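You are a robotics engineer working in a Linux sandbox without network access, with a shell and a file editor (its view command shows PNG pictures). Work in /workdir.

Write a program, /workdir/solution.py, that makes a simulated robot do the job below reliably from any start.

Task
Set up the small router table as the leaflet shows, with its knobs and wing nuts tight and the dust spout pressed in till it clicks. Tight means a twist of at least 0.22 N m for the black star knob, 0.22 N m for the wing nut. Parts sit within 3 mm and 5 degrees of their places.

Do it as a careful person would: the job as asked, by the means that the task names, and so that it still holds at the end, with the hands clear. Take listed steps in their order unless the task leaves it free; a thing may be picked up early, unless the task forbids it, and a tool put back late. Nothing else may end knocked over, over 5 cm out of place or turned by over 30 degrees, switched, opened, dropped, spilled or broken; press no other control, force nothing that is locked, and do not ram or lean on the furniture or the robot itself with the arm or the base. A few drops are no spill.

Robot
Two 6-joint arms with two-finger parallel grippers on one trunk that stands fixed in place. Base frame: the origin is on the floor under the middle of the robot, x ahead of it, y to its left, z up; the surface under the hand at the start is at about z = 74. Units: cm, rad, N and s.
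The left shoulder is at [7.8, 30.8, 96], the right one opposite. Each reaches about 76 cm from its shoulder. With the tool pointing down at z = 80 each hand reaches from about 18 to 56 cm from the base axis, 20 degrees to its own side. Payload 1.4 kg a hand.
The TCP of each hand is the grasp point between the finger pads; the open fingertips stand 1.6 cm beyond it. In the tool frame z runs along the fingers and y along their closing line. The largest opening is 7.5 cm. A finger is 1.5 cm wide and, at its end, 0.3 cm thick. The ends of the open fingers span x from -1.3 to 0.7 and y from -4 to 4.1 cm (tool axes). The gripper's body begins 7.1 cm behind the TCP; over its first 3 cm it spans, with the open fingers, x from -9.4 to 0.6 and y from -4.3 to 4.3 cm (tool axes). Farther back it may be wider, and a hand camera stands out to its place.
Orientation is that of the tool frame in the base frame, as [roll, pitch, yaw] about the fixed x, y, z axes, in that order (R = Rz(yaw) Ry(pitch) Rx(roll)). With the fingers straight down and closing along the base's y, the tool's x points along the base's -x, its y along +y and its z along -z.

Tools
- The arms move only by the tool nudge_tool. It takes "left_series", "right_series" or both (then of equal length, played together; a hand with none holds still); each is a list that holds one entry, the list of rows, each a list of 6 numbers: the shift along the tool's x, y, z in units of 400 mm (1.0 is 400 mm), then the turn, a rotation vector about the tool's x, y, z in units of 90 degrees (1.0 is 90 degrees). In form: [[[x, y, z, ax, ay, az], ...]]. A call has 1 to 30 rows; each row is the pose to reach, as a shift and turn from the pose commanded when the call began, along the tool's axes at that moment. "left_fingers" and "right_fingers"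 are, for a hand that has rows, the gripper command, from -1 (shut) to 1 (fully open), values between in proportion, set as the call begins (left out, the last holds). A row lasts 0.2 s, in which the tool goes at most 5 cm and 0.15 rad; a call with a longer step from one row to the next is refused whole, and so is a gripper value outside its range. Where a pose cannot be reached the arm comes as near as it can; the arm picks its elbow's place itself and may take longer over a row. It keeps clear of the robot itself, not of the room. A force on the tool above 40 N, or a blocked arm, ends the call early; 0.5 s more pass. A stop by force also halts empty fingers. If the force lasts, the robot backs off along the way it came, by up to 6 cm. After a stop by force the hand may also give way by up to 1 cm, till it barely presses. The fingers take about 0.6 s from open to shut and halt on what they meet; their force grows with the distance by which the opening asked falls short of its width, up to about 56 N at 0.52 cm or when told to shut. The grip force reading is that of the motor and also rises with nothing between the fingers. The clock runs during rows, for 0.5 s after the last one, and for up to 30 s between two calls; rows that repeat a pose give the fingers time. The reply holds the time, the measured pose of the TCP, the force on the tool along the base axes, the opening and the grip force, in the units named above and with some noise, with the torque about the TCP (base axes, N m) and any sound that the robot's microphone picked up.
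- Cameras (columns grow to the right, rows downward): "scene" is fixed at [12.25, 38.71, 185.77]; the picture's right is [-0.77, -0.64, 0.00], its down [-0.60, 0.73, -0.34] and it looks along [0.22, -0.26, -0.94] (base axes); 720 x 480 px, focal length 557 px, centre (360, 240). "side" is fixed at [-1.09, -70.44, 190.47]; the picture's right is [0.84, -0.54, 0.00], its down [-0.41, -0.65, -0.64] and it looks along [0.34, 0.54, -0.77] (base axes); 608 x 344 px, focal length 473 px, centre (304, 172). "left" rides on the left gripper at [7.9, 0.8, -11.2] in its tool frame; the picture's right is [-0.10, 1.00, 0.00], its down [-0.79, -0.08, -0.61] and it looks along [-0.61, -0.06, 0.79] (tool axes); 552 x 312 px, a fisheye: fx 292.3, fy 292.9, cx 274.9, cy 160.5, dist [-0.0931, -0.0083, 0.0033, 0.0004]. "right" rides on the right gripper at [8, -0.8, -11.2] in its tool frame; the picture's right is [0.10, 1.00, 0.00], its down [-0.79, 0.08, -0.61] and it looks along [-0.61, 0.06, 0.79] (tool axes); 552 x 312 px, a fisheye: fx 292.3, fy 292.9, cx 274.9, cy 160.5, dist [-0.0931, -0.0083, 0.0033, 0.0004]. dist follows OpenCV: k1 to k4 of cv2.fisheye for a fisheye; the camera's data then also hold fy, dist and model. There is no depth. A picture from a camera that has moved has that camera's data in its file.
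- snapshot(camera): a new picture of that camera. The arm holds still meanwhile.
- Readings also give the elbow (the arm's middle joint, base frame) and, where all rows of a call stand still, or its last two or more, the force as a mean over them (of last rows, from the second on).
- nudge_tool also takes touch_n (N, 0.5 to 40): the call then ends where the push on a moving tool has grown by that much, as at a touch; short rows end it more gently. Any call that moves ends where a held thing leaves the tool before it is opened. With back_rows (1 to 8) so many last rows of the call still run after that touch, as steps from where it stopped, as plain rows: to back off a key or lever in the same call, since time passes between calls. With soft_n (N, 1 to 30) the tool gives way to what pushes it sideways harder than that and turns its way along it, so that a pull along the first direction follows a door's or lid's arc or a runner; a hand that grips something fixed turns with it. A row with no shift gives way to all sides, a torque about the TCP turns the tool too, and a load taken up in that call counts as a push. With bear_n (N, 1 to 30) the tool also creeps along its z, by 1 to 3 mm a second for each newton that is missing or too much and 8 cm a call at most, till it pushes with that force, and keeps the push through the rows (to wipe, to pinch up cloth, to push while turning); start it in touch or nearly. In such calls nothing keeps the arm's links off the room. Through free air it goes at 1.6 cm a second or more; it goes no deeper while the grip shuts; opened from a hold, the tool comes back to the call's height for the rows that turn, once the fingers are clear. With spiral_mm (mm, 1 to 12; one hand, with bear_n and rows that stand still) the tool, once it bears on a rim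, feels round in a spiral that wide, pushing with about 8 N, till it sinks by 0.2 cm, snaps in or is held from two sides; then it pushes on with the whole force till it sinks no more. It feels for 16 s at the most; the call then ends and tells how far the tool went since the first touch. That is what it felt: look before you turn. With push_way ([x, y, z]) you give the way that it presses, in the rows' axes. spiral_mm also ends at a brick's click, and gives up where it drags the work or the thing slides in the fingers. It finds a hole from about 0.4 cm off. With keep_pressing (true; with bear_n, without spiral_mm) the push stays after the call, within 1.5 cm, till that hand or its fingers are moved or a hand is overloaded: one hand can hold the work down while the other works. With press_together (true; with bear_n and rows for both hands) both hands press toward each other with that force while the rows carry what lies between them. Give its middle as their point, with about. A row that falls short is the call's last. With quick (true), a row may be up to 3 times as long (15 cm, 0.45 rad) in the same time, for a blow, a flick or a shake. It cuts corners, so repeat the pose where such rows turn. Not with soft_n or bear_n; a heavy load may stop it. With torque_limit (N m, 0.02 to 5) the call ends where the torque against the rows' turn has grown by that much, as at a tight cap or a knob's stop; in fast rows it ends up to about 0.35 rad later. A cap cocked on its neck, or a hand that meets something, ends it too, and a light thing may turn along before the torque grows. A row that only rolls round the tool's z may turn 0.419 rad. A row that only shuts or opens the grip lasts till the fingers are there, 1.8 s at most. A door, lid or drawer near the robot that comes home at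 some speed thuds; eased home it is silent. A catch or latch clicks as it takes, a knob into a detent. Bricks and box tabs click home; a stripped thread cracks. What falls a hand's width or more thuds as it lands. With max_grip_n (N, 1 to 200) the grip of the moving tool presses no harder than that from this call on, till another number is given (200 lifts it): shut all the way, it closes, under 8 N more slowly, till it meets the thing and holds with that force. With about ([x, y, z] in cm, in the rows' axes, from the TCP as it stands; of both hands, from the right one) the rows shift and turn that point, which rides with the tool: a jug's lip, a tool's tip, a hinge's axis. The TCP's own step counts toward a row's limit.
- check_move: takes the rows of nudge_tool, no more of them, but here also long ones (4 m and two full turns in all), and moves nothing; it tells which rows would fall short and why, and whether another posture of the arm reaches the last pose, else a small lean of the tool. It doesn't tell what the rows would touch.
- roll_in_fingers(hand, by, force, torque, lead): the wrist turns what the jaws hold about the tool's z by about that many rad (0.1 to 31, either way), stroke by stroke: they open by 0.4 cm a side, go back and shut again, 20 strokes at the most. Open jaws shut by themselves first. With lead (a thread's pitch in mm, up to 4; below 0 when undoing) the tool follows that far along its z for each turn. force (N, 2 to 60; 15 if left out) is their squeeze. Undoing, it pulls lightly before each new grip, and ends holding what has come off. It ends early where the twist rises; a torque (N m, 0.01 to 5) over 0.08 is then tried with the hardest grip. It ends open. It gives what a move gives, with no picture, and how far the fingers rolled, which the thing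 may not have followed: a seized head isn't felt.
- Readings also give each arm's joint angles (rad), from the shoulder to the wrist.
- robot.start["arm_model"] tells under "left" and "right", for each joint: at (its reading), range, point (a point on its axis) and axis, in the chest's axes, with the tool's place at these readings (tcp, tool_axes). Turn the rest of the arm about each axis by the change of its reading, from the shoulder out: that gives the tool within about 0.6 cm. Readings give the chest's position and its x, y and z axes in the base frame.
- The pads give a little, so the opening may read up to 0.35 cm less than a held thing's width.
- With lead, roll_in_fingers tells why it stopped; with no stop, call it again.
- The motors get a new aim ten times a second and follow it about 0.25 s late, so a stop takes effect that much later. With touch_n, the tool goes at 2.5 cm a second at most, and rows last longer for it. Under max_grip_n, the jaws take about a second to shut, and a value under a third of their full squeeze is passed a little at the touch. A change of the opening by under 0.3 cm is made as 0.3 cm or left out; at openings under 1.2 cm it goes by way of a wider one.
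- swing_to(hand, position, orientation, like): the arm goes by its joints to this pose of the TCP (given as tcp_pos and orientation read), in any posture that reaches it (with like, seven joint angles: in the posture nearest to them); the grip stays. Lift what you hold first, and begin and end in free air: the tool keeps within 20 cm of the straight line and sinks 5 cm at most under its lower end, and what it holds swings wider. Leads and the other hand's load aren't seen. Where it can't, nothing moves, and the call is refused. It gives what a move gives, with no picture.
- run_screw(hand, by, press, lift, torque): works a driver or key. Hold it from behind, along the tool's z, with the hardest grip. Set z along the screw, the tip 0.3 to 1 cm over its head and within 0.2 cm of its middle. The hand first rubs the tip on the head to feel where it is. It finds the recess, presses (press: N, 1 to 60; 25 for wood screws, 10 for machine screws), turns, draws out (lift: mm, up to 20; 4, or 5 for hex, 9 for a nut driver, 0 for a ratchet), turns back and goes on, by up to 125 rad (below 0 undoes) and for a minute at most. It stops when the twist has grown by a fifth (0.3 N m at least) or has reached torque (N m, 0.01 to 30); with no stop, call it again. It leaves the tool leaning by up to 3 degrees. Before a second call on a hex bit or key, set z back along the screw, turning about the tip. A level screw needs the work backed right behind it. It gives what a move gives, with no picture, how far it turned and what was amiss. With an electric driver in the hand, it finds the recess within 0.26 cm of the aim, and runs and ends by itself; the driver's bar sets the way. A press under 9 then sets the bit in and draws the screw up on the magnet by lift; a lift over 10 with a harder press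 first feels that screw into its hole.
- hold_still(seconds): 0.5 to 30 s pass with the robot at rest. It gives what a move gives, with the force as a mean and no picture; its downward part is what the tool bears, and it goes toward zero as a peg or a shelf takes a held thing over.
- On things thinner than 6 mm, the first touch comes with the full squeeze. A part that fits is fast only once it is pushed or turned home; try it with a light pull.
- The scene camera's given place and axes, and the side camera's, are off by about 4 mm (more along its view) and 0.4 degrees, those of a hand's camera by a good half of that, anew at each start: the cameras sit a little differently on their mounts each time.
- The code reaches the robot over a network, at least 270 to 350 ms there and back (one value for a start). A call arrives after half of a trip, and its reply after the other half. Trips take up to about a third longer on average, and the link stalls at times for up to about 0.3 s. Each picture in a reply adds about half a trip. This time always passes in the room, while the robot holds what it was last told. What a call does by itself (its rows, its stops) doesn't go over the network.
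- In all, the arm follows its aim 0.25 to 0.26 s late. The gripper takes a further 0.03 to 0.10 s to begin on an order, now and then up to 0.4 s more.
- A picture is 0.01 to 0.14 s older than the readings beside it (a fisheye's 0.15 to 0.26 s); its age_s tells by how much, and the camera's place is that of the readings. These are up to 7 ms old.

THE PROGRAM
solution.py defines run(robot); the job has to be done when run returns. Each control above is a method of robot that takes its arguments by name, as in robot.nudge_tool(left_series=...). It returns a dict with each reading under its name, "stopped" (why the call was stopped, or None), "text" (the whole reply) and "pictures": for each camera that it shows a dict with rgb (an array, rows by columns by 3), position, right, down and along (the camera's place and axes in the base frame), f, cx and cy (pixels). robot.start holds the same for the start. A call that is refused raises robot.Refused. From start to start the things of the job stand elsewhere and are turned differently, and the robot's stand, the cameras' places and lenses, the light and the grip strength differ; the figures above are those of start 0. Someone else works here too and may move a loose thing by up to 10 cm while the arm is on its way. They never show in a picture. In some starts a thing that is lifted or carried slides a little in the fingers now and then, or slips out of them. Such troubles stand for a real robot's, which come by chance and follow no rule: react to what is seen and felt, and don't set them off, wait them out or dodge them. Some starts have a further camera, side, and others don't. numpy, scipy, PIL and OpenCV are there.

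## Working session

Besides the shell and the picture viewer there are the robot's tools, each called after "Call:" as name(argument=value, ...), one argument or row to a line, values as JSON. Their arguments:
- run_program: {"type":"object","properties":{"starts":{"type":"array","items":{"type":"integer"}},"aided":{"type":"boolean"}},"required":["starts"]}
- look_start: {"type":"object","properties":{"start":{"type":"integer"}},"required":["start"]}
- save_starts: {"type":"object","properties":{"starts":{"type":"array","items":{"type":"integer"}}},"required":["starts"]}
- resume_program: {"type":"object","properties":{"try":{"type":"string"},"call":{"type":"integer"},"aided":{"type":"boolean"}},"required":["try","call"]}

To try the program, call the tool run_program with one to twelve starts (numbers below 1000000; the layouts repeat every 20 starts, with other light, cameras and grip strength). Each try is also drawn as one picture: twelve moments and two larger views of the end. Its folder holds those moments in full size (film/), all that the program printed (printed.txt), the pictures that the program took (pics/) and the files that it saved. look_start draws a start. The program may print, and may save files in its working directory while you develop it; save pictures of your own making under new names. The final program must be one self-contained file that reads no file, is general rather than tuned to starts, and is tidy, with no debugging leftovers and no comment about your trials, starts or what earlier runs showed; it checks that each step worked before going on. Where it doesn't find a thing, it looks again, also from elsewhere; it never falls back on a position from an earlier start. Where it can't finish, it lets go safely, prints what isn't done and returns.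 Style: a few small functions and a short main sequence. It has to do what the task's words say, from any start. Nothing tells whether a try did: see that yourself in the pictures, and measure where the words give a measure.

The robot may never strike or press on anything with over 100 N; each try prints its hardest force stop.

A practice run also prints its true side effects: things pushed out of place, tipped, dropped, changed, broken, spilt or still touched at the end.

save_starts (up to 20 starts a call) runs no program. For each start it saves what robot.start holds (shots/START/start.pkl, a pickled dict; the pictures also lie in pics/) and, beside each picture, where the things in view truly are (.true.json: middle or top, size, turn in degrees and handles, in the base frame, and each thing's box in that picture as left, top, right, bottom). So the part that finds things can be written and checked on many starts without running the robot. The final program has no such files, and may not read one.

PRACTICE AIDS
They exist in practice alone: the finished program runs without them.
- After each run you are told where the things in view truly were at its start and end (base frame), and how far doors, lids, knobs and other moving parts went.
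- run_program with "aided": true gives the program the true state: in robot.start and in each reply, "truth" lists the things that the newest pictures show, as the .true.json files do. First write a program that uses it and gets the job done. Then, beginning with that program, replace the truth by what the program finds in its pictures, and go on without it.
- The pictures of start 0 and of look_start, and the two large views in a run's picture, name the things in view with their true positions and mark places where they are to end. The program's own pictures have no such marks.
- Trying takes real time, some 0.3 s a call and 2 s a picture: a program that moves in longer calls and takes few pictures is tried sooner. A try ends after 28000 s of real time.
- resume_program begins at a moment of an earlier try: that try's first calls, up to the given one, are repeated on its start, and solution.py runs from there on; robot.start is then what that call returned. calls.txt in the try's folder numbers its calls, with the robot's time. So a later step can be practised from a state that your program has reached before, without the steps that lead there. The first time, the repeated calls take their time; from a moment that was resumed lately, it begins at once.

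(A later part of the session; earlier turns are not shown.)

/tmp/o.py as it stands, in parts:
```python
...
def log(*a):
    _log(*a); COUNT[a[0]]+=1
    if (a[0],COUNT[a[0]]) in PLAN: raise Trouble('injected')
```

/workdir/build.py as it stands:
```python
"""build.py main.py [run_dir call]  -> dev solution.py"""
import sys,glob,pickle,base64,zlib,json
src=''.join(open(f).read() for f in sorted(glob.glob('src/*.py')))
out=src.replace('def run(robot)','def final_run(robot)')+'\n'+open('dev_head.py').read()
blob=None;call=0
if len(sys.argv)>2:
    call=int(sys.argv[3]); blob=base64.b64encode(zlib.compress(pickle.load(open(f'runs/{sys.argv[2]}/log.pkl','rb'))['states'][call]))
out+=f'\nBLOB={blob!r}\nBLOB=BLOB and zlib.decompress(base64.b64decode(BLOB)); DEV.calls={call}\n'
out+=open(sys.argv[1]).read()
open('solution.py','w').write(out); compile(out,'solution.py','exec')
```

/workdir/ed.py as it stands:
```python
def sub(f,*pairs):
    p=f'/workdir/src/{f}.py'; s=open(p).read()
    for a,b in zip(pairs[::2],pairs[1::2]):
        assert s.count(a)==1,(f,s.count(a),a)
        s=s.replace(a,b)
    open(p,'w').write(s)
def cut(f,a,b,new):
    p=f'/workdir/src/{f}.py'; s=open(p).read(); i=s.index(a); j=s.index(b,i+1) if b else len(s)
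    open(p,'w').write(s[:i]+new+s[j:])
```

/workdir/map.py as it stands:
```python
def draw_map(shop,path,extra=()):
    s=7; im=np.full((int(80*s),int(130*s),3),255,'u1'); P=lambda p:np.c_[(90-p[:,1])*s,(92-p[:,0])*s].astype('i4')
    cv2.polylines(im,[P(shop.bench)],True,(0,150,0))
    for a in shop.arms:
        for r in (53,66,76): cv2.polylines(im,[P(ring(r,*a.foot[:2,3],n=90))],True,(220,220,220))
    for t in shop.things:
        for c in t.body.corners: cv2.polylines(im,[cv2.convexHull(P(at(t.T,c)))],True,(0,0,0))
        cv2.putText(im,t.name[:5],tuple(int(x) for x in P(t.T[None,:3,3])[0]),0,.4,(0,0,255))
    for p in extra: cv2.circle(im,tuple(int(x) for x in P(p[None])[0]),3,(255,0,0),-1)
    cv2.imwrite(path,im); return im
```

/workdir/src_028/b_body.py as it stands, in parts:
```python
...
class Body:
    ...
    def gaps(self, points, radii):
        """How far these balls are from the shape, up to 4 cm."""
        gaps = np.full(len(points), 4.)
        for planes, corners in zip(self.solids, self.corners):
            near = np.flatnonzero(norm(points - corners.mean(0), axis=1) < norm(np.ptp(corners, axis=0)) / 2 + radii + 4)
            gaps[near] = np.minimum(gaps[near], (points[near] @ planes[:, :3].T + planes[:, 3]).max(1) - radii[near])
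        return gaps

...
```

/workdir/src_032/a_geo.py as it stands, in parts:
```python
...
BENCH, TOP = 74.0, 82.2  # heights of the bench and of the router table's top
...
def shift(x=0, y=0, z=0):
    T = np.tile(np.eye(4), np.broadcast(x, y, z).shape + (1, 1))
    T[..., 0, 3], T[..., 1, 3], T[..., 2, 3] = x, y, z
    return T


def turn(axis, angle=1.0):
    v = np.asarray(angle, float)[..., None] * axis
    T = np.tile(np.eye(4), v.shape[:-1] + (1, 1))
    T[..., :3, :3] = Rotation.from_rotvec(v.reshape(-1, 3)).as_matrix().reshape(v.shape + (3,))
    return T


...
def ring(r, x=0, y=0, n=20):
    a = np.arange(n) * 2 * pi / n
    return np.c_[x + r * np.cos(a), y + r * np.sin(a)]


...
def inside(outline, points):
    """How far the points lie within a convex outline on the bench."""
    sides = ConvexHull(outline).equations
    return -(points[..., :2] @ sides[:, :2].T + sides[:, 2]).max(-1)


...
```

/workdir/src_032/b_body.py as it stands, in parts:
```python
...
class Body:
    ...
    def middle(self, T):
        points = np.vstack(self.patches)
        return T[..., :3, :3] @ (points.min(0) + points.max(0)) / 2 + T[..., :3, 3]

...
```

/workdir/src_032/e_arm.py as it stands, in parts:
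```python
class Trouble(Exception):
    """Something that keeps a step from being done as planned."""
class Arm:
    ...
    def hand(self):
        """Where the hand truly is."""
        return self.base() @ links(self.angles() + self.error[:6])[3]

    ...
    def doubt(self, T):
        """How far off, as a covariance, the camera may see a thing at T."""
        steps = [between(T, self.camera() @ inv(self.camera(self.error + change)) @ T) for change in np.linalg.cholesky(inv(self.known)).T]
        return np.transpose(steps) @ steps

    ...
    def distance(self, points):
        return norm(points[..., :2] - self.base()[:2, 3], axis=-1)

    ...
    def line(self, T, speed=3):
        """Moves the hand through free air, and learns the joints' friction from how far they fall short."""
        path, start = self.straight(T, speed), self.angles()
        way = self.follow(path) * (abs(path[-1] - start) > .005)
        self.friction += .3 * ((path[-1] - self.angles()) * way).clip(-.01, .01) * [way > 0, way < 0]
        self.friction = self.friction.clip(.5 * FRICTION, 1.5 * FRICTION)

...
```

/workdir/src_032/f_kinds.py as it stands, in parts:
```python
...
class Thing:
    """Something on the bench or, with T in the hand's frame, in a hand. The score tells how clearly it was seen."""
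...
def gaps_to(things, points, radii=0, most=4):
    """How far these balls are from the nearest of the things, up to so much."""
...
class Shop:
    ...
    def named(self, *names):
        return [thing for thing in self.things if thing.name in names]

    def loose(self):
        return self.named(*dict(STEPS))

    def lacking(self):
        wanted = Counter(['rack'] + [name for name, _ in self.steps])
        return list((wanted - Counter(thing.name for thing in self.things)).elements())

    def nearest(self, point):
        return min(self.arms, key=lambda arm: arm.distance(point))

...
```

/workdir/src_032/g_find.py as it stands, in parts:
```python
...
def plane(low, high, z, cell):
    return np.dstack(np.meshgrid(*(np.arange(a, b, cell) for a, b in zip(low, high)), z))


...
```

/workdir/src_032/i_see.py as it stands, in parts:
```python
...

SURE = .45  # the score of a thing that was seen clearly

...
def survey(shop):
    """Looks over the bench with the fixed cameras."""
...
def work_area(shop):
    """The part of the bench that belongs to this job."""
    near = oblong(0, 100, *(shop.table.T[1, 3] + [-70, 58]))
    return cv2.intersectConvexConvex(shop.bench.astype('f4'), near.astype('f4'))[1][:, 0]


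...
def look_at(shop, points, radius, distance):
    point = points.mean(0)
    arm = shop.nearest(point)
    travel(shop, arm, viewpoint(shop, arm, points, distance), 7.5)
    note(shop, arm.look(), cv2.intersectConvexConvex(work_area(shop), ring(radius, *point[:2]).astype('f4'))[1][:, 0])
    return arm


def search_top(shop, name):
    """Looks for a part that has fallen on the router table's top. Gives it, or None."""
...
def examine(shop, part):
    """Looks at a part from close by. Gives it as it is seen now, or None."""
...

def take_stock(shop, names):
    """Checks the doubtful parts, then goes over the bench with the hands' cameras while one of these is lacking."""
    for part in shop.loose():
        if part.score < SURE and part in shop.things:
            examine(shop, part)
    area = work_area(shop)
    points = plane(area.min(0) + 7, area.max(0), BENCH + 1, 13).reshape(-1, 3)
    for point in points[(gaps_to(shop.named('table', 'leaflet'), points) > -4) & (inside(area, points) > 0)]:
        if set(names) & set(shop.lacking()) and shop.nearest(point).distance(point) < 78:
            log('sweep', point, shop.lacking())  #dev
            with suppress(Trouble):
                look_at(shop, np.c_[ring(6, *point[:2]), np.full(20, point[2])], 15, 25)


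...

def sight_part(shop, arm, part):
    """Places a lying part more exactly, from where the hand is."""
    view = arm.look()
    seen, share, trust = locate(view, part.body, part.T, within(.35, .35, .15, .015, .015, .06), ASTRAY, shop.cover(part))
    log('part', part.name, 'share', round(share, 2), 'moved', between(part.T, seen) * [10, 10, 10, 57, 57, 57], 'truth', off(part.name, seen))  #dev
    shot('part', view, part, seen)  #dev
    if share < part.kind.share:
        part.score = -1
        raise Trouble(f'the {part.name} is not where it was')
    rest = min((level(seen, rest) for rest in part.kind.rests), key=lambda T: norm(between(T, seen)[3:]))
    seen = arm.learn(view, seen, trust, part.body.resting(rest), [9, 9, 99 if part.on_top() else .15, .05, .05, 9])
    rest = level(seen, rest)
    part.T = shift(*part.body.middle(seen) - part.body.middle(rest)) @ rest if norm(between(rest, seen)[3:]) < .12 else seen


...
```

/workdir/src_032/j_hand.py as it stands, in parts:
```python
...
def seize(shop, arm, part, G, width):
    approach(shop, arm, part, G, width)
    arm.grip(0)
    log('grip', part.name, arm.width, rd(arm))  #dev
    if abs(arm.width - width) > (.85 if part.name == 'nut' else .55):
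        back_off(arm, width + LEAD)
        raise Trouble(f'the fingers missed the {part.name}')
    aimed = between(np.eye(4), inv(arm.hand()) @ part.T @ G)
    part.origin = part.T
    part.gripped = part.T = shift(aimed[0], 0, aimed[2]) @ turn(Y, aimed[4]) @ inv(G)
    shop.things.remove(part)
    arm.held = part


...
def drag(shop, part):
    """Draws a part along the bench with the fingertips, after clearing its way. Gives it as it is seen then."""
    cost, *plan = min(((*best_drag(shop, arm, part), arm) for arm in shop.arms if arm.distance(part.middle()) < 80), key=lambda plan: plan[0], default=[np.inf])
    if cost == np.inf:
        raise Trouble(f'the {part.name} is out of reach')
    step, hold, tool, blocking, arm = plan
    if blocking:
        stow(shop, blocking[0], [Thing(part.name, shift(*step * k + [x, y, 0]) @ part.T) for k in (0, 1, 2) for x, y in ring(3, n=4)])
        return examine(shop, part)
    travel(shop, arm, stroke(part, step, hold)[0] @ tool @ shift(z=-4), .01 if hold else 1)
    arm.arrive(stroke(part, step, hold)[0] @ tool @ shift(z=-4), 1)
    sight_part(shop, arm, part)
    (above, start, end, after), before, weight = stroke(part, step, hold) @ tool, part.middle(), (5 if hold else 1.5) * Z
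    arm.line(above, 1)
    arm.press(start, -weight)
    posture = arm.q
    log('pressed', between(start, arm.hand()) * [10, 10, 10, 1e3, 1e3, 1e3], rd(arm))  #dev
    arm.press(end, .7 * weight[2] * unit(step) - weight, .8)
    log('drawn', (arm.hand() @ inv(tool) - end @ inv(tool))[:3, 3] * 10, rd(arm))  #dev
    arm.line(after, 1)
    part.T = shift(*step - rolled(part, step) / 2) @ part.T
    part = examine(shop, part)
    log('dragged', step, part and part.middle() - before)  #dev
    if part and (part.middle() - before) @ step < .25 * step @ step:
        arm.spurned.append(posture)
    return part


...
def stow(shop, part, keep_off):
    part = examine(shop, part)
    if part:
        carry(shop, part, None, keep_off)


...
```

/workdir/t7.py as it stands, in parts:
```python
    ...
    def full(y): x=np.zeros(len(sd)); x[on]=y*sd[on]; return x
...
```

```bash
cd /workdir && cp -r src src_033 && cat > /tmp/e.py <<'EOF'
from ed import *
cut('i_see','def take_stock','def sight_part','''def check_doubts(shop):
    for part in shop.loose():
        if 0 < part.score < FAIR and part in shop.things:
            with suppress(Trouble):
                examine(shop, part)


def take_stock(shop, names):
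    """Goes over the bench with the hands' cameras while one of these parts is lacking or in doubt."""
    check_doubts(shop)
    area = work_area(shop)
    points = plane(area.min(0) + 7, area.max(0), BENCH + 1, 13).reshape(-1, 3)
    for point in points[(gaps_to(shop.named('table', 'leaflet'), points) > -4) & (inside(area, points) > 0)]:
        if set(names) & set(shop.lacking(FAIR)) and shop.nearest(point).distance(point) < 78:
            log('sweep', point, shop.lacking(FAIR))  #dev
            with suppress(Trouble):
                look_at(shop, np.c_[ring(6, *point[:2]), np.full(20, point[2])], 15, 25)


def confirm(shop, name, least):
    """The nearest part of this kind that proves true from close by, or None. What lies on it is moved away first."""
    for part in sorted(shop.named(name), key=lambda part: (part.score < FAIR, shop.arms[0].distance(part.middle()))):
        score, seen = part.score, examine(shop, part)
        over = [other for other in shop.loose() if other is not seen and other.gaps(part.middle()) < 2]
        if over and not (seen and seen.score > SURE):
            stow(shop, over[0], [Thing(name, shift(x, y) @ part.T) for x, y in ring(4, n=6)])
            seen = examine(shop, part)
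        if seen and max(score, seen.score) > least:
            return seen


def seek(shop, name):
    """A part of this kind, seen from close by. If there is none where it was, it is looked for farther and farther."""
    part = confirm(shop, name, FAIR)
    for search in (lambda: survey(shop), lambda: search_top(shop, name), lambda: take_stock(shop, [name])):
        if not part:
            search()
            part = confirm(shop, name, FAIR)
    part = part or confirm(shop, name, -2)
    if not part:
        raise Trouble(f'no {name} is to be found')
    return part


''')
sub('i_see',"SURE = .45  # the score of a thing that was seen clearly","SURE, FAIR = .45, .4  # the scores of a thing that was seen clearly, and of one that is most likely true")
sub('f_kinds','''    def lacking(self):
        wanted = Counter(['rack'] + [name for name, _ in self.steps])
        return list((wanted - Counter(thing.name for thing in self.things)).elements())''','''    def lacking(self, least=-2):
        """The names of the things that are not known with more than this score."""
        wanted = Counter(['rack'] + [name for name, _ in self.steps])
        return list((wanted - Counter(thing.name for thing in self.things if thing.score > least)).elements())''')
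sub('j_hand','''    if abs(arm.width - width) > (.85 if part.name == 'nut' else .55):''','''    if arm.width < .6 or abs(arm.width - width) > (1.1 if part.name == 'nut' else .55):''',
'''    arm.line(after, 1)
''','''    arm.line(shift(z=2) @ arm.hand() @ shift(z=-3) if hold else after, 1)
''')
EOF
cat ed.py; sed -n 95,139p src/b_body.py
```

```text
def sub(f,*pairs):
    p=f'/workdir/src/{f}.py'; s=open(p).read()
    for a,b in zip(pairs[::2],pairs[1::2]):
        assert s.count(a)==1,(f,s.count(a),a)
        s=s.replace(a,b)
    open(p,'w').write(s)
def cut(f,a,b,new):
    p=f'/workdir/src/{f}.py'; s=open(p).read(); i=s.index(a); j=s.index(b,i+1) if b else len(s)
    open(p,'w').write(s[:i]+new+s[j:])
def knob_shape():
    body = Body(.3).prism(ring(1, n=36) * (1.95 - .18 * np.cos(np.arange(36) * pi / 3))[:, None], 1.32, 2.34)
    body.solids[0][:, 3] += .2  # the hull would hide the hollows between the lobes
    return body.prism(ring(.97), 0, 1.32)


def nut_shape():
    wing = np.array([[.6, .2], [1.25, .53], [1.8, 1.4], [1.8, 1.9], [1.33, 2.17], [.6, 1]])
    body = Body(.2).prism(ring(.62, n=12), 0, .95)
    return body.prism(wing, -.08, .08, turn(X, pi / 2)).prism(wing, -.08, .08, turn(Z, pi) @ turn(X, pi / 2))


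def guard_shape():
    shield = np.vstack([[[3.5, .6], [-3.5, .6]], ring(1.3, -2.2, -.7, 16)[8:13], np.roll(ring(1.3, 2.2, -.7, 16), -1, 0)[11:]])
    body = Body(.3, .02).prism(oblong(-3.5, 3.5, .6, 2), 1.2, 3.6).prism(shield, 1.25, 1.5)
    return body.prism(ring(.24, -2.5, 1.3, 12), 0, 1.2).prism(ring(.24, 2.5, 1.3, 12), 0, 1.2)


def block_shape():
    body = Body(.3, .03).prism(oblong(-1.4, 1.4, -2.4, 2.4), 1.2, 3.6)
    return body.prism(ring(.32, 0, -1.4, 12), 0, 1.2).prism(ring(.32, 0, 1.4, 12), 0, 1.2)


def spout_shape():
    body = Body(.3).prism(ring(1.45), 0, 1.2).prism(ring(2), 1.2, 1.6).prism(ring(1.7), 1.6, 5.2)
    return body.mark(ring(1.5), 5.2).mark(ring(1.25), 0, turn(X, pi))


def leaflet_shape():
    body = Body(1).mark(oblong(-21, 21, 0, 30.6), 0, shift(0, -9.6, 9) @ turn(X, pi / 3))
    for *ends, foot in ((-22.3, 22.3, 7.5), (-22.3, -21, 0), (21, 22.3, 0)):
        body.solid([(x, y, z) for x in ends for y, z in ((-9.6, foot), (10, foot), (5.7, 35.5), (-9.6, 9))])
    return body


SHAPES = dict(
    leaflet=leaflet_shape(),
    trunk=Body(9).prism(oblong(-20, 17.5, -45, 45), 78, 87).prism(ring(8, 6, 30, 8), 87, 99).prism(ring(8, 6, -30, 8), 87, 99),
    stud=Body(.5).prism(ring(.3), 0, 1.3), stores=Body(9).prism(oblong(10, 90, 0, 30), 0, 14),
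    rack=Body(.5).prism(oblong(-8.4, 8.4, -3.4, 3.4), 0, 1.2),
    table=table_shape(), fence=fence_shape(), knob=knob_shape(), nut=nut_shape(), guard=guard_shape(), block=block_shape(),
    riser=board_shape(oblong(-5.5, 5.5, -1.8, 1.8), 0),
    featherboard=board_shape([[-5.5, -2.8], [5.5, -2.8], [5.5, .4], [4.2, 2.8], [-5.2, 2.8], [-4, .4], [-5.5, .4]], -1.2),
    washer=Body(.3, .025).prism(ring(1.2, n=28), 0, .8).mark(ring(.44, n=12), .8),
    spout=spout_shape())
```

```bash
cd /workdir && cat >> /tmp/e.py <<'EOF'
sub('j_hand','''    part.origin = part.T
    part.gripped = part.T = shift(aimed[0], 0, aimed[2]) @ turn(Y, aimed[4]) @ inv(G)
''','''    part.origin, sunk = part.T, (width - arm.width) * abs(G[2, 1])  # a finger may sink between a nut's wings
    part.gripped = part.T = shift(aimed[0], 0, aimed[2]) @ turn(Y, aimed[4]) @ inv(G) @ shift(z=sunk / 2)
''')
EOF
PYTHONPATH=. python3 /tmp/e.py && cat main.py dev_head.py && cat src/a_geo.py | head -30
```

```text
def work(robot):
    if BLOB is None: return final_run(robot)
    shop,extra=resume(robot)
    try:
        while shop.steps:
            freeze(shop, len(STEPS) - len(shop.steps))
            persist(shop, fit)
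            shop.steps.pop(0)
    except Trouble as trouble: log('GAVE UP',trouble)
    for arm in shop.arms: park(shop,arm)
import pickle,traceback,base64,zlib,time
np.set_printoptions(precision=2,suppress=True,linewidth=200)
class Halt(BaseException): pass
class DEV: limit=4600; real=4600; troubles=6; t0=time.time(); out=open('log.txt','w'); calls=0; pics=0; t=0; truth={}; rec=[]; shots=[]; states={}; view=None
def log(*a):
    print(f'[{DEV.calls} {DEV.t:.0f}]',*a,file=DEV.out,flush=True)
    DEV.troubles-={'TROUBLE':1,'sweep':.04}.get(a[0],0)
    if a[0] in('TROUBLE','sweep') and DEV.troubles<=0: raise Halt('troubles')
def record(a):
    r=a.reply; DEV.rec.append(dict(call=DEV.calls,h=a.name,q=a.q,aim=a.aim,f=r[a.name+'_wrist_force'],m=r[a.name+'_moment'],w=a.width,t=r['time_s']))
    extra={k:v for k,v in r.items() if k not in('text','truth','pictures','time_s','stops so far') and not k.startswith(('left_','right_','chest')) and 'allow a turn' not in k and v}
    if extra: log('EXTRA',extra)
HEIGHT=dict(fence=4.8,riser=1.2,featherboard=1.2,washer=.8,knob=2.6,block=3.6,spout=5.2,guard=3.6,nut=2.2)
def things(tr):
    T={}
    for t in (tr['things'] if isinstance(tr,dict) else tr): T.setdefault(t['name'].split()[-1],[]).append(t)
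    return T
def true_pose(kind,t):
    if kind=='table': return shift(*t['centre'][:2],TOP)@turn(Z,np.radians(t['yaw']))
    if kind=='leaflet': return shift(*t['centre'][:2],BENCH)@turn(Z,np.radians(t['yaw']))
    return shift(*t['centre'])@turn(Z,np.radians(t['yaw']))@turn(X if kind in('guard','nut') else Y,np.radians(t['tilt']))@shift(z=-HEIGHT[kind]/2)
def off(name,T):
    if name not in DEV.truth or name not in HEIGHT: return None
    c=at(T,[0,0,HEIGHT[name]/2]); t=min(DEV.truth[name],key=lambda t:norm(c-t['centre']))
    return f"{(c-t['centre'])*10} tilt {np.degrees(np.arccos(T[2,2].clip(-1,1))):.1f}/{t['tilt']} yaw {np.degrees(np.arctan2(T[1,0],T[0,0])):.1f}/{t['yaw']}"
def shot(tag,view,thing,T):
    DEV.shots.append(dict(tag=tag,call=DEV.calls,name=thing.name,T=T,cam=view.T,free=np.packbits(view.free),truth=DEV.truth,body=thing.body.__dict__ if thing.name=='table' else None))
class Proxy:
    Refused=Exception
    def __init__(s,r): s.r=r; s.start=r.start; s.Refused=r.Refused; DEV.truth=things(r.start.get('truth',[]))
    def __getattr__(s,k):
        def f(**kw):
            if DEV.t>DEV.limit or time.time()-DEV.t0>DEV.real: raise Halt('time')
            DEV.calls+=1; r=getattr(s.r,k)(**kw); DEV.t=r.get('time_s',DEV.t)
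            if k=='snapshot': DEV.truth=things(r.get('truth',[]))
            return r
        return f
def freeze(shop,extra=None):
    ar=[{k:v for k,v in a.__dict__.items() if k not in('robot','reply','held','field')}|dict(fld={k:v for k,v in a.field.__dict__.items() if k!='rgb'}) for a in shop.arms]
    th=lambda t:None if t is None else {k:(v.__dict__ if k=='body' else v) for k,v in t.__dict__.items() if k!='kind' and (k!='body' or t.name=='table')}
    DEV.states[DEV.calls]=pickle.dumps(dict(arms=ar,held=[th(a.held) for a in shop.arms],things=[th(t) for t in shop.things],rest={k:v for k,v in shop.__dict__.items() if k not in('robot','arms','things','table')},extra=extra)); log('STATE',extra if isinstance(extra,(int,str)) else extra and extra[0])
def thaw(robot,blob):
    S=pickle.loads(blob); shop=Shop.__new__(Shop); shop.robot=robot; shop.__dict__.update(S['rest'])
    def th(d):
        if d is None: return None
        t=Thing(d['name'],d['T']); t.__dict__.update({k:v for k,v in d.items() if k!='body'})
        if 'body' in d: t.body=Body(1); t.body.__dict__.update(d['body'])
        return t
    shop.things=[th(d) for d in S['things']]; shop.table=[t for t in shop.things if t.name=='table'][0]; shop.arms=[]
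    for d,h in zip(S['arms'],S['held']):
        a=Arm.__new__(Arm); a.__dict__.update(d); a.robot=robot; a.held=th(h); a.field=View.__new__(View); a.field.__dict__.update(d['fld']); shop.arms.append(a)
    return shop,S['extra']
def run(robot):
    t0=time.time()
    try: work(Proxy(robot))
    except Halt as e: log('HALT',e)
    except Exception: log(traceback.format_exc())
    finally: log('END real',round(time.time()-t0),'cpu',round(time.process_time())); pickle.dump(dict(rec=DEV.rec,shots=DEV.shots,states=DEV.states),open('log.pkl','wb'))
def rd(a): return f"F {a.reply[a.name+'_wrist_force']} M {a.reply[a.name+'_moment']} w {a.width} lag {((a.aim-a.q)*1e3).round()}"
def tru(shop,name,place,look=False):
    """true offset of the part from its place, table frame, mm"""
    if not DEV.truth: return ''
    if look: shop.robot.snapshot(camera='left')
    if 'table' not in DEV.truth or name not in DEV.truth: return 'unseen'
    T=true_pose('table',DEV.truth['table'][0]); T=min(T@turn(Z,[0,pi]),key=lambda T:norm(between(T,shop.table.T)[3:]))
    c=at(T@place,[0,0,HEIGHT[name]/2]); t=min(DEV.truth[name],key=lambda t:norm(c-t['centre']))
    return f"TRUE {(t['centre']-c)*10} tilt {t['tilt']} yaw {(t['yaw']-np.degrees(np.arctan2((T@place)[1,0],(T@place)[0,0]))+180)%360-180:.1f}"
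def resume(robot):
    shop,extra=thaw(robot,BLOB)
    for a in shop.arms: a.reply=robot.start
    return shop,extra
"""Sets up the small router table. Units are cm, rad and N; a pose is a 4 x 4 matrix."""
from collections import Counter
from contextlib import suppress
from functools import cached_property

import cv2
import numpy as np
from numpy import pi
from numpy.linalg import inv, norm
from scipy.linalg import block_diag
from scipy.ndimage import binary_fill_holes
from scipy.optimize import least_squares
from scipy.spatial import ConvexHull
from scipy.spatial.transform import Rotation

BENCH, TOP = 74.0, 82.2  # heights of the bench and of the router table's top
X, Y, Z = np.eye(3)


# ---------------------------------------------------------------- poses

def shift(x=0, y=0, z=0):
    T = np.tile(np.eye(4), np.broadcast(x, y, z).shape + (1, 1))
    T[..., 0, 3], T[..., 1, 3], T[..., 2, 3] = x, y, z
    return T


def turn(axis, angle=1.0):
    v = np.asarray(angle, float)[..., None] * axis
    T = np.tile(np.eye(4), v.shape[:-1] + (1, 1))
```

```bash
cd /workdir && V=0 timeout 200 python3 dry.py 5 2>&1 | tail -5; python3 build.py main.py
```

```text
   drag block left [-6.65  4.44  0.  ] hold None cost 1.5 3.0 [] lean 55.0
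   drag block right [-6.  0.  0.] hold None cost 0.4 2.1 [] lean 28.0
   plan block [ 50.  -16.7] 338 cost 7.1 right first 2.4 to [38. -6.] 0.9 lean 49.0 41.0
   plan block [38. -6.] 338 cost 2.3 left first 0.0 to goal 0.8 lean 15.0 15.0
5 fencl2 fencl2 HAUL[-4.  7.]y-6e-1['nut'] nutr2 HAUL[-4.  7.]y-6e-1 washl4 washr5 washl3 knobl2 knobr3 knobl2 spoul11 spoul4 spoul2 risel3 featl3 nutr4 nutl2 nut! nut! nut! nut! DRAG nut! nut! nut! nut! DRAG nutr9 nutr4 nutl2 guarr5 guarl3 bloc! bloc! DRAG DRAG bloc! bloc! DRAG DRAG blocr7 blocl2 25/27 8/26 9/20 19/17 19/17 19/20 12/18 19/18 19/18 34/19 8/19 19/24 28/20 37/20 8/17 8/17 37/23 34/23 25/20 12/17 8/17 20/19 8/19 24/21 20/18 18/18 9/21 27s
```

Call:
run_program(
  starts=[41,42,43,45,46,51,54,56,57,59,50,53],
  aided=true,
)

```text
start 41: the program ran to its end; ended at 2189 s after 864 calls; force stops 0; side effects: none; picture: runs/034_start41/film.png
truly, at the start (base frame, cm): small router table middle [40.1, 22.8, 79.6], turned -84.0 degrees; router fence middle [48.1, 49.9, 76.4], turned -4.0 degrees; orange bit guard middle [37.5, -5.2, 75.3], turned 0.0 degrees; red stop block middle [36.1, -15.1, 75.8], turned 18.0 degrees; wooden riser middle [34.2, 70.9, 74.6], turned 80.0 degrees; yellow featherboard middle [44.8, 60.7, 74.6], turned 8.0 degrees; thick white washer middle [56.2, 4.7, 74.4], turned -142.0 degrees; thick white washer middle [27.7, -11.3, 74.4], turned -96.0 degrees; black dust spout middle [58.3, 73.1, 75.9], turned -10.0 degrees; black star knob middle [42.7, -19.2, 75.3], turned -57.0 degrees; wing nut middle [44.9, -5.2, 74.7], turned 139.0 degrees; black star knob middle [30.9, -23.3, 75.3], turned -96.0 degrees; wing nut middle [64.8, -8.4, 74.7], turned 108.0 degrees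; router table leaflet middle [69.3, 22.0, 96.3], turned -90.0 degrees
truly, at the end (base frame, cm): small router table middle [40.1, 22.9, 79.6], turned -85.0 degrees; router fence middle [45.3, 23.3, 84.6], turned -85.0 degrees; orange bit guard middle [40.1, 22.9, 87.6], turned -85.0 degrees; red stop block middle [35.7, 35.0, 82.8], turned 96.0 degrees; wooden riser middle [32.5, 22.1, 82.8], turned -85.0 degrees; yellow featherboard middle [33.7, 22.3, 84.0], turned -84.0 degrees; thick white washer middle [46.1, 34.5, 83.8], turned 109.0 degrees; thick white washer middle [48.2, 12.6, 83.8], turned -27.0 degrees; black dust spout middle [45.2, 23.3, 87.2], turned -47.0 degrees; black star knob middle [46.2, 34.5, 85.5], turned -93.0 degrees; wing nut middle [32.8, 18.6, 85.7], turned 98.0 degrees; black star knob middle [48.3, 12.6, 85.5], turned 87.0 degrees; wing nut middle [32.2, 25.6, 85.7], turned 105.0 degrees

start 42: the program ran to its end; ended at 2407 s after 890 calls; force stops 0; side effects: rt wing0 is still touched; picture: runs/034_start42/film.png
truly, at the start (base frame, cm): small router table middle [35.3, 16.8, 79.6], turned -92.0 degrees; router fence middle [37.6, 41.8, 76.4], turned 1.0 degrees; orange bit guard middle [53.3, -17.9, 76.1], turned -151.0 degrees; red stop block middle [29.1, -7.9, 75.8], turned -37.0 degrees; wooden riser middle [37.4, 71.4, 74.6], turned -172.0 degrees; yellow featherboard middle [48.4, 62.0, 74.6], turned -158.0 degrees; thick white washer middle [51.4, 10.4, 74.4], turned -52.0 degrees; thick white washer middle [22.3, -4.4, 74.4], turned -9.0 degrees; black dust spout middle [61.8, 56.2, 75.9], turned 148.0 degrees; black star knob middle [37.0, -11.2, 75.3], turned -117.0 degrees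; wing nut middle [51.4, -29.5, 74.7], turned -52.0 degrees; black star knob middle [32.0, -19.6, 75.3], turned 45.0 degrees; wing nut middle [25.6, -18.3, 74.7], turned 177.0 degrees; router table leaflet middle [64.3, 17.0, 96.3], turned -90.0 degrees
truly, at the end (base frame, cm): small router table middle [31.3, 14.9, 79.6], turned -90.0 degrees; router fence middle [36.6, 15.0, 84.6], turned -90.0 degrees; orange bit guard middle [53.3, -17.9, 76.1], turned -151.0 degrees; red stop block middle [29.3, -7.8, 75.8], turned -36.0 degrees; wooden riser middle [23.7, 14.9, 82.8], turned 90.0 degrees; yellow featherboard middle [24.9, 15.0, 84.0], turned -90.0 degrees; black dust spout middle [36.5, 15.0, 87.2], turned 4.0 degrees; black star knob middle [38.5, 3.9, 85.5], turned -159.0 degrees; wing nut middle [23.8, 18.4, 86.3], turned -113.0 degrees; black star knob middle [38.5, 25.9, 85.5], turned 81.0 degrees; wing nut middle [23.7, 11.4, 85.7], turned 99.0 degrees; router table leaflet middle [64.5, 17.0, 96.3], turned -90.0 degrees

start 43: the program ran to its end; ended at 689 s after 307 calls; force stops 0; side effects: none; picture: runs/034_start43/film.png
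truly, at the start (base frame, cm): small router table middle [48.6, 16.2, 79.6], turned -87.0 degrees; router fence middle [48.8, 40.9, 76.4], turned 2.0 degrees; orange bit guard middle [48.4, -14.7, 75.3], turned 61.0 degrees; red stop block middle [60.9, -26.9, 75.8], turned 64.0 degrees; wooden riser middle [38.2, 69.0, 74.6], turned 130.0 degrees; yellow featherboard middle [57.3, 54.0, 74.6], turned -85.0 degrees; thick white washer middle [40.6, -16.1, 74.4], turned -98.0 degrees; thick white washer middle [35.6, -6.0, 74.4], turned 91.0 degrees; black dust spout middle [39.8, 50.4, 75.9], turned -20.0 degrees; black star knob middle [45.0, -6.4, 75.3], turned -84.0 degrees; wing nut middle [32.8, -0.5, 74.7], turned 109.0 degrees; black star knob middle [45.8, -26.5, 75.3], turned -122.0 degrees; wing nut middle [37.3, -26.1, 74.7], turned -76.0 degrees
truly, at the end (base frame, cm): small router table middle [42.8, 24.9, 79.6], turned -93.0 degrees; router fence middle [48.2, 24.6, 84.6], turned -93.0 degrees; orange bit guard middle [48.4, -14.7, 75.3], turned 61.0 degrees; red stop block middle [60.9, -26.9, 75.8], turned 64.0 degrees; wooden riser middle [38.2, 69.0, 74.6], turned 130.0 degrees; yellow featherboard middle [57.3, 54.0, 74.6], turned -85.0 degrees; thick white washer middle [40.6, -16.1, 74.4], turned -98.0 degrees; thick white washer middle [49.5, 12.7, 84.5], turned 175.0 degrees; black dust spout middle [39.8, 50.4, 75.9], turned -20.0 degrees; black star knob middle [45.0, -6.4, 75.3], turned -84.0 degrees; wing nut middle [32.8, -0.5, 74.7], turned 109.0 degrees; black star knob middle [45.8, -26.5, 75.3], turned -122.0 degrees; wing nut middle [37.3, -26.1, 74.7], turned -76.0 degrees; router table leaflet middle [74.3, 17.0, 96.3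], turned -90.0 degrees

start 45: the program ran to its end; ended at 2881 s after 1053 calls; force stops 0; side effects: none; picture: runs/034_start45/film.png
truly, at the start (base frame, cm): small router table middle [46.9, 14.6, 79.6], turned -91.0 degrees; router fence middle [52.7, 44.1, 76.4], turned 16.0 degrees; orange bit guard middle [49.0, -24.0, 75.3], turned 162.0 degrees; red stop block middle [64.0, -16.7, 75.4], turned -139.0 degrees; wooden riser middle [40.0, 66.8, 74.6], turned 121.0 degrees; yellow featherboard middle [50.6, 60.9, 74.6], turned 76.0 degrees; thick white washer middle [36.7, -21.1, 74.4], turned -146.0 degrees; thick white washer middle [43.2, -11.3, 74.4], turned 144.0 degrees; black dust spout middle [66.4, 59.8, 75.9], turned -80.0 degrees; black star knob middle [37.6, -7.9, 75.3], turned 1.0 degrees; wing nut middle [30.4, 8.1, 74.7], turned 87.0 degrees; black star knob middle [61.0, -27.3, 75.3], turned -76.0 degrees; wing nut middle [72.1, -11.5, 74.7], turned -131.0 degrees
truly, at the end (base frame, cm): small router table middle [43.2, 20.2, 79.6], turned -101.0 degrees; router fence middle [48.5, 19.2, 84.6], turned -101.0 degrees; orange bit guard middle [43.3, 20.2, 87.6], turned -101.0 degrees; red stop block middle [42.5, 33.1, 82.8], turned -101.0 degrees; wooden riser middle [35.7, 21.7, 82.8], turned -101.0 degrees; yellow featherboard middle [36.9, 21.5, 84.0], turned -101.0 degrees; black dust spout middle [48.4, 19.2, 87.2], turned -147.0 degrees; black star knob middle [48.1, 8.0, 85.5], turned -106.0 degrees; wing nut middle [35.1, 18.2, 85.7], turned -88.0 degrees; black star knob middle [52.4, 29.6, 85.5], turned -106.0 degrees; wing nut middle [36.4, 25.1, 85.7], turned -106.0 degrees

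start 46: the program ran to its end; ended at 2967 s after 1219 calls; force stops 1, the hardest at 40 N; side effects: none; picture: runs/034_start46/film.png
truly, at the start (base frame, cm): small router table middle [50.3, 14.7, 79.6], turned 91.0 degrees; router fence middle [48.2, 40.6, 76.4], turned -174.0 degrees; orange bit guard middle [39.8, -34.1, 75.3], turned 66.0 degrees; red stop block middle [64.4, -18.9, 75.4], turned -38.0 degrees; wooden riser middle [44.6, 52.9, 74.6], turned 171.0 degrees; yellow featherboard middle [65.6, 58.3, 74.6], turned 130.0 degrees; thick white washer middle [34.4, -17.8, 74.4], turned -42.0 degrees; thick white washer middle [52.6, -32.5, 74.4], turned 151.0 degrees; black dust spout middle [72.5, 42.9, 75.9], turned 57.0 degrees; black star knob middle [42.3, -23.1, 75.3], turned 125.0 degrees; wing nut middle [63.6, -7.5, 74.7], turned -82.0 degrees; black star knob middle [44.9, -10.8, 75.3], turned 164.0 degrees; wing nut middle [36.7, -6.5, 74.7], turned 13.0 degrees
truly, at the end (base frame, cm): small router table middle [45.0, 16.0, 79.6], turned 106.0 degrees; router fence middle [39.9, 14.5, 84.6], turned 106.0 degrees; orange bit guard middle [45.0, 15.9, 87.6], turned 106.0 degrees; red stop block middle [51.3, 5.1, 83.6], turned -52.0 degrees; wooden riser middle [52.3, 18.1, 82.8], turned 106.0 degrees; yellow featherboard middle [51.1, 17.7, 84.0], turned 106.0 degrees; black dust spout middle [40.0, 14.5, 87.2], turned 177.0 degrees; black star knob middle [41.0, 3.5, 85.5], turned -23.0 degrees; wing nut middle [53.2, 14.7, 85.7], turned -68.0 degrees; black star knob middle [35.1, 24.6, 85.5], turned 97.0 degrees; wing nut middle [51.3, 21.4, 85.7], turned 104.0 degrees; green hose plug middle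 [35.5, 79.4, 74.7], turned 90.0 degrees

start 51: the program ran to its end; ended at 1416 s after 393 calls; force stops 0; side effects: none; picture: runs/034_start51/film.png
truly, at the start (base frame, cm): small router table middle [44.8, 32.2, 79.6], turned -84.0 degrees; router fence middle [50.1, 58.3, 76.4], turned 7.0 degrees; orange bit guard middle [44.7, -3.2, 75.3], turned 122.0 degrees; red stop block middle [63.1, 9.5, 75.8], turned -171.0 degrees; wooden riser middle [36.2, 74.3, 74.6], turned 59.0 degrees; yellow featherboard middle [48.7, 77.5, 74.6], turned -56.0 degrees; thick white washer middle [44.6, -6.3, 74.4], turned -24.0 degrees; thick white washer middle [33.8, 8.5, 74.4], turned -107.0 degrees; black dust spout middle [72.3, 65.1, 75.9], turned -51.0 degrees; black star knob middle [47.3, 8.3, 75.3], turned 99.0 degrees; wing nut middle [35.1, -4.0, 74.7], turned -42.0 degrees; black star knob middle [49.3, -12.9, 75.3], turned 91.0 degrees; wing nut middle [35.4, -14.9, 74.7], turned -23.0 degrees
truly, at the end (base frame, cm): small router table middle [44.8, 32.2, 79.6], turned -84.0 degrees; router fence middle [50.0, 32.8, 84.6], turned -84.0 degrees; orange bit guard middle [44.7, -3.2, 75.3], turned 122.0 degrees; red stop block middle [63.1, 9.5, 75.8], turned -171.0 degrees; wooden riser middle [36.2, 74.3, 74.6], turned 59.0 degrees; yellow featherboard middle [48.7, 77.5, 74.6], turned -56.0 degrees; thick white washer middle [44.6, -6.3, 74.4], turned -24.0 degrees; thick white washer middle [53.1, 22.1, 83.8], turned -125.0 degrees; black dust spout middle [72.3, 65.1, 75.9], turned -51.0 degrees; black star knob middle [47.3, 8.3, 75.3], turned 99.0 degrees; wing nut middle [35.1, -4.0, 74.7], turned -42.0 degrees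; black star knob middle [49.3, -12.9, 75.3], turned 91.0 degrees; wing nut middle [37.7, 8.6, 74.7], turned -138.0 degrees; router table leaflet middle [74.3, 32.0, 96.3], turned -90.0 degrees

start 54: the program ran to its end; ended at 2439 s after 934 calls; force stops 0; side effects: none; picture: runs/034_start54/film.png
truly, at the start (base frame, cm): small router table middle [48.9, 28.2, 79.6], turned -82.0 degrees; router fence middle [49.0, 53.5, 76.4], turned -6.0 degrees; orange bit guard middle [69.4, -4.6, 75.3], turned -147.0 degrees; red stop block middle [42.5, -4.7, 75.8], turned 66.0 degrees; wooden riser middle [38.8, 78.5, 74.6], turned -146.0 degrees; yellow featherboard middle [52.0, 68.8, 74.6], turned 29.0 degrees; thick white washer middle [49.9, -16.8, 74.4], turned -61.0 degrees; thick white washer middle [45.1, -17.6, 74.4], turned -155.0 degrees; black dust spout middle [72.3, 58.5, 75.9], turned -11.0 degrees; black star knob middle [35.5, -8.6, 75.3], turned 145.0 degrees; wing nut middle [53.1, -11.0, 74.7], turned -103.0 degrees; black star knob middle [48.7, 2.7, 75.3], turned -102.0 degrees; wing nut middle [71.2, -14.1, 74.7], turned -46.0 degrees
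truly, at the end (base frame, cm): small router table middle [45.5, 29.7, 79.6], turned -89.0 degrees; router fence middle [50.8, 29.8, 84.6], turned -89.0 degrees; orange bit guard middle [45.5, 29.7, 87.6], turned -88.0 degrees; red stop block middle [42.0, 42.1, 82.8], turned 91.0 degrees; wooden riser middle [37.8, 29.6, 82.8], turned 91.0 degrees; yellow featherboard middle [39.0, 29.5, 84.0], turned -89.0 degrees; thick white washer middle [52.3, 40.9, 83.8], turned -142.0 degrees; thick white washer middle [52.8, 18.9, 83.8], turned 131.0 degrees; black dust spout middle [50.7, 29.8, 87.2], turned 123.0 degrees; black star knob middle [52.9, 18.9, 85.5], turned 25.0 degrees; wing nut middle [37.9, 26.1, 85.7], turned 101.0 degrees; black star knob middle [52.4, 40.9, 85.5], turned -97.0 degrees; wing nut middle [37.8, 33.1, 85.7], turned 97.0 degrees

start 56: the program ran to its end; ended at 1685 s after 601 calls; force stops 1, the hardest at 40 N; side effects: none; picture: runs/034_start56/film.png
truly, at the start (base frame, cm): small router table middle [45.5, 22.3, 79.6], turned -91.0 degrees; router fence middle [44.5, 47.4, 76.4], turned 0.0 degrees; orange bit guard middle [28.2, 8.6, 75.3], turned -76.0 degrees; red stop block middle [60.9, -4.4, 75.8], turned -17.0 degrees; wooden riser middle [52.3, 67.6, 74.6], turned -102.0 degrees; yellow featherboard middle [34.6, 70.1, 74.6], turned 59.0 degrees; thick white washer middle [37.4, -5.7, 74.4], turned 82.0 degrees; thick white washer middle [28.2, -20.4, 74.4], turned -176.0 degrees; black dust spout middle [55.7, 57.3, 75.9], turned 82.0 degrees; black star knob middle [39.1, 1.2, 75.3], turned -70.0 degrees; wing nut middle [31.5, -3.7, 74.7], turned -86.0 degrees; black star knob middle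 [49.6, -23.1, 75.3], turned -179.0 degrees; wing nut middle [71.4, -13.0, 74.7], turned 136.0 degrees
truly, at the end (base frame, cm): small router table middle [44.4, 26.1, 79.6], turned -90.0 degrees; router fence middle [49.8, 26.1, 84.6], turned -90.0 degrees; orange bit guard middle [28.2, 8.6, 75.3], turned -76.0 degrees; red stop block middle [60.9, -4.4, 75.8], turned -17.0 degrees; wooden riser middle [36.8, 26.1, 82.8], turned 90.0 degrees; yellow featherboard middle [38.0, 26.1, 84.0], turned -90.0 degrees; black dust spout middle [49.7, 26.1, 87.2], turned 178.0 degrees; black star knob middle [51.7, 15.1, 85.5], turned -156.0 degrees; wing nut middle [59.6, 11.6, 74.6], turned -132.0 degrees; black star knob middle [51.6, 37.1, 85.5], turned 85.0 degrees; wing nut middle [71.4, -13.0, 74.7], turned 136.0 degrees; router table leaflet middle [69.3, 22.0, 96.3], turned -90.0 degrees

start 57: the program ran to its end; ended at 1459 s after 437 calls; force stops 0; side effects: none; picture: runs/034_start57/film.png
truly, at the start (base frame, cm): small router table middle [54.5, 14.5, 79.6], turned -89.0 degrees; router fence middle [52.9, 37.8, 76.4], turned -2.0 degrees; orange bit guard middle [54.5, -14.9, 75.3], turned -20.0 degrees; red stop block middle [72.4, -22.7, 75.8], turned -175.0 degrees; wooden riser middle [46.7, 46.8, 74.6], turned 176.0 degrees; yellow featherboard middle [69.2, 54.7, 74.6], turned 151.0 degrees; thick white washer middle [39.7, 10.3, 74.4], turned -80.0 degrees; thick white washer middle [47.9, -14.7, 74.4], turned 116.0 degrees; black dust spout middle [55.1, 58.9, 75.9], turned 66.0 degrees; black star knob middle [40.4, -13.5, 75.3], turned -11.0 degrees; wing nut middle [42.5, -33.3, 74.7], turned 21.0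 degrees; black star knob middle [66.9, -32.6, 75.3], turned -107.0 degrees; wing nut middle [51.9, -28.3, 74.7], turned 110.0 degrees
truly, at the end (base frame, cm): small router table middle [44.6, 24.4, 79.6], turned -90.0 degrees; router fence middle [49.9, 24.3, 84.6], turned -90.0 degrees; orange bit guard middle [54.5, -14.9, 75.3], turned -20.0 degrees; red stop block middle [72.4, -22.7, 75.8], turned -175.0 degrees; wooden riser middle [46.7, 46.8, 74.6], turned 176.0 degrees; yellow featherboard middle [69.2, 54.7, 74.6], turned 151.0 degrees; thick white washer middle [51.8, 13.3, 83.8], turned 41.0 degrees; black dust spout middle [55.1, 58.9, 75.9], turned 66.0 degrees; black star knob middle [40.4, -13.5, 75.3], turned -11.0 degrees; wing nut middle [42.5, -33.3, 74.7], turned 21.0 degrees; black star knob middle [66.9, -32.6, 75.3], turned -107.0 degrees; wing nut middle [51.9, -28.3, 74.7], turned 110.0 degrees; yellow hose plug middle [48.3, 83.4, 74.7], turned 90.0 degrees; white hose plug middle [56.1, 90.4, 74.7], turned 90.0 degrees; green hose plug middle [40.5, 79.4, 74.7], turned 90.0 degrees

start 59: the program ran to its end; ended at 2645 s after 985 calls; force stops 0; side effects: none; picture: runs/034_start59/film.png
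truly, at the start (base frame, cm): small router table middle [49.7, 26.0, 79.6], turned -93.0 degrees; router fence middle [65.2, 56.0, 76.4], turned 177.0 degrees; orange bit guard middle [65.8, -2.5, 75.3], turned -162.0 degrees; red stop block middle [54.8, -21.8, 75.8], turned 53.0 degrees; wooden riser middle [33.0, 33.5, 74.6], turned 104.0 degrees; yellow featherboard middle [40.3, 59.5, 74.6], turned -109.0 degrees; thick white washer middle [73.8, -9.8, 74.4], turned 7.0 degrees; thick white washer middle [32.4, -23.8, 74.4], turned 42.0 degrees; black dust spout middle [50.2, 71.4, 75.9], turned -153.0 degrees; black star knob middle [40.5, -2.0, 75.3], turned 1.0 degrees; wing nut middle [35.5, 4.2, 74.7], turned 157.0 degrees; black star knob middle [49.3, -11.0, 75.3], turned 176.0 degrees; wing nut middle [66.2, -9.5, 74.7], turned -168.0 degrees
truly, at the end (base frame, cm): small router table middle [43.7, 27.1, 79.6], turned -99.0 degrees; router fence middle [48.9, 26.3, 84.6], turned -99.0 degrees; orange bit guard middle [43.7, 27.0, 87.6], turned -99.0 degrees; red stop block middle [42.4, 40.0, 82.8], turned -99.0 degrees; wooden riser middle [36.1, 28.3, 82.8], turned 81.0 degrees; yellow featherboard middle [37.3, 28.1, 84.0], turned -99.0 degrees; thick white washer middle [52.4, 36.9, 83.8], turned 88.0 degrees; thick white washer middle [49.1, 15.2, 83.8], turned -115.0 degrees; black dust spout middle [48.8, 26.3, 87.2], turned -171.0 degrees; black star knob middle [49.2, 15.2, 85.5], turned 73.0 degrees; wing nut middle [35.6, 24.8, 85.7], turned 90.0 degrees; black star knob middle [52.5, 36.9, 85.5], turned -123.0 degrees; wing nut middle [36.7, 31.7, 85.7], turned 65.0 degrees

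start 50: the program ran to its end; ended at 2450 s after 924 calls; force stops 0; side effects: none; picture: runs/034_start50/film.png
truly, at the start (base frame, cm): small router table middle [49.6, 27.5, 79.6], turned -84.0 degrees; router fence middle [48.6, 51.9, 76.4], turned 0.0 degrees; orange bit guard middle [47.8, -4.5, 75.3], turned 51.0 degrees; red stop block middle [37.8, -21.4, 75.8], turned -126.0 degrees; wooden riser middle [39.0, 63.0, 74.6], turned -153.0 degrees; yellow featherboard middle [63.0, 77.8, 74.6], turned -156.0 degrees; thick white washer middle [43.9, 6.7, 74.4], turned 166.0 degrees; thick white washer middle [35.8, -9.7, 74.4], turned 137.0 degrees; black dust spout middle [73.1, 59.5, 75.9], turned 25.0 degrees; black star knob middle [46.1, -15.5, 75.3], turned 97.0 degrees; wing nut middle [53.1, -19.3, 74.7], turned -28.0 degrees; black star knob middle [32.4, 6.7, 75.3], turned -100.0 degrees; wing nut middle [67.4, -6.6, 74.7], turned 159.0 degrees
truly, at the end (base frame, cm): small router table middle [45.0, 26.7, 79.6], turned -96.0 degrees; router fence middle [50.3, 26.1, 84.6], turned -96.0 degrees; orange bit guard middle [45.0, 26.7, 87.6], turned -96.0 degrees; red stop block middle [42.9, 39.4, 84.0], turned 85.0 degrees; wooden riser middle [37.4, 27.4, 82.8], turned 84.0 degrees; yellow featherboard middle [38.6, 27.2, 84.0], turned -96.0 degrees; thick white washer middle [51.1, 15.1, 83.8], turned -50.0 degrees; thick white washer middle [53.2, 36.9, 83.8], turned 57.0 degrees; black dust spout middle [50.2, 26.1, 87.2], turned -78.0 degrees; black star knob middle [53.2, 36.9, 85.5], turned 76.0 degrees; wing nut middle [37.1, 23.9, 85.7], turned 92.0 degrees; black star knob middle [51.1, 15.0, 85.5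], turned -39.0 degrees; wing nut middle [37.8, 30.9, 85.7], turned 86.0 degrees

start 53: the program ran to its end; ended at 2404 s after 915 calls; force stops 0; side effects: none; picture: runs/034_start53/film.png
truly, at the start (base frame, cm): small router table middle [55.0, 26.7, 79.6], turned -95.0 degrees; router fence middle [63.8, 60.4, 76.4], turned 90.0 degrees; orange bit guard middle [44.4, -10.7, 75.3], turned -128.0 degrees; red stop block middle [45.1, 1.5, 75.8], turned -111.0 degrees; wooden riser middle [49.4, 71.3, 74.6], turned -6.0 degrees; yellow featherboard middle [47.0, 55.1, 74.6], turned 78.0 degrees; thick white washer middle [48.1, -4.4, 74.4], turned -146.0 degrees; thick white washer middle [47.2, -19.4, 74.4], turned 118.0 degrees; black dust spout middle [38.5, 50.3, 75.9], turned -11.0 degrees; black star knob middle [38.3, 21.9, 75.3], turned 29.0 degrees; wing nut middle [54.4, -16.7, 74.7], turned -95.0 degrees; black star knob middle [53.1, 3.9, 75.3], turned 48.0 degrees; wing nut middle [57.9, -10.2, 74.7], turned -126.0 degrees
truly, at the end (base frame, cm): small router table middle [43.9, 23.2, 79.6], turned -88.0 degrees; router fence middle [49.2, 23.4, 84.6], turned -88.0 degrees; orange bit guard middle [43.9, 23.2, 87.6], turned -88.0 degrees; red stop block middle [40.3, 35.6, 82.8], turned -88.0 degrees; wooden riser middle [36.3, 22.9, 82.8], turned 92.0 degrees; yellow featherboard middle [37.5, 23.0, 84.0], turned -88.0 degrees; black dust spout middle [49.1, 23.3, 87.2], turned 163.0 degrees; black star knob middle [51.5, 12.5, 85.5], turned 83.0 degrees; wing nut middle [36.2, 26.4, 85.7], turned -91.0 degrees; black star knob middle [50.7, 34.4, 85.5], turned 144.0 degrees; wing nut middle [36.4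, 19.4, 85.7], turned 92.0 degrees
```

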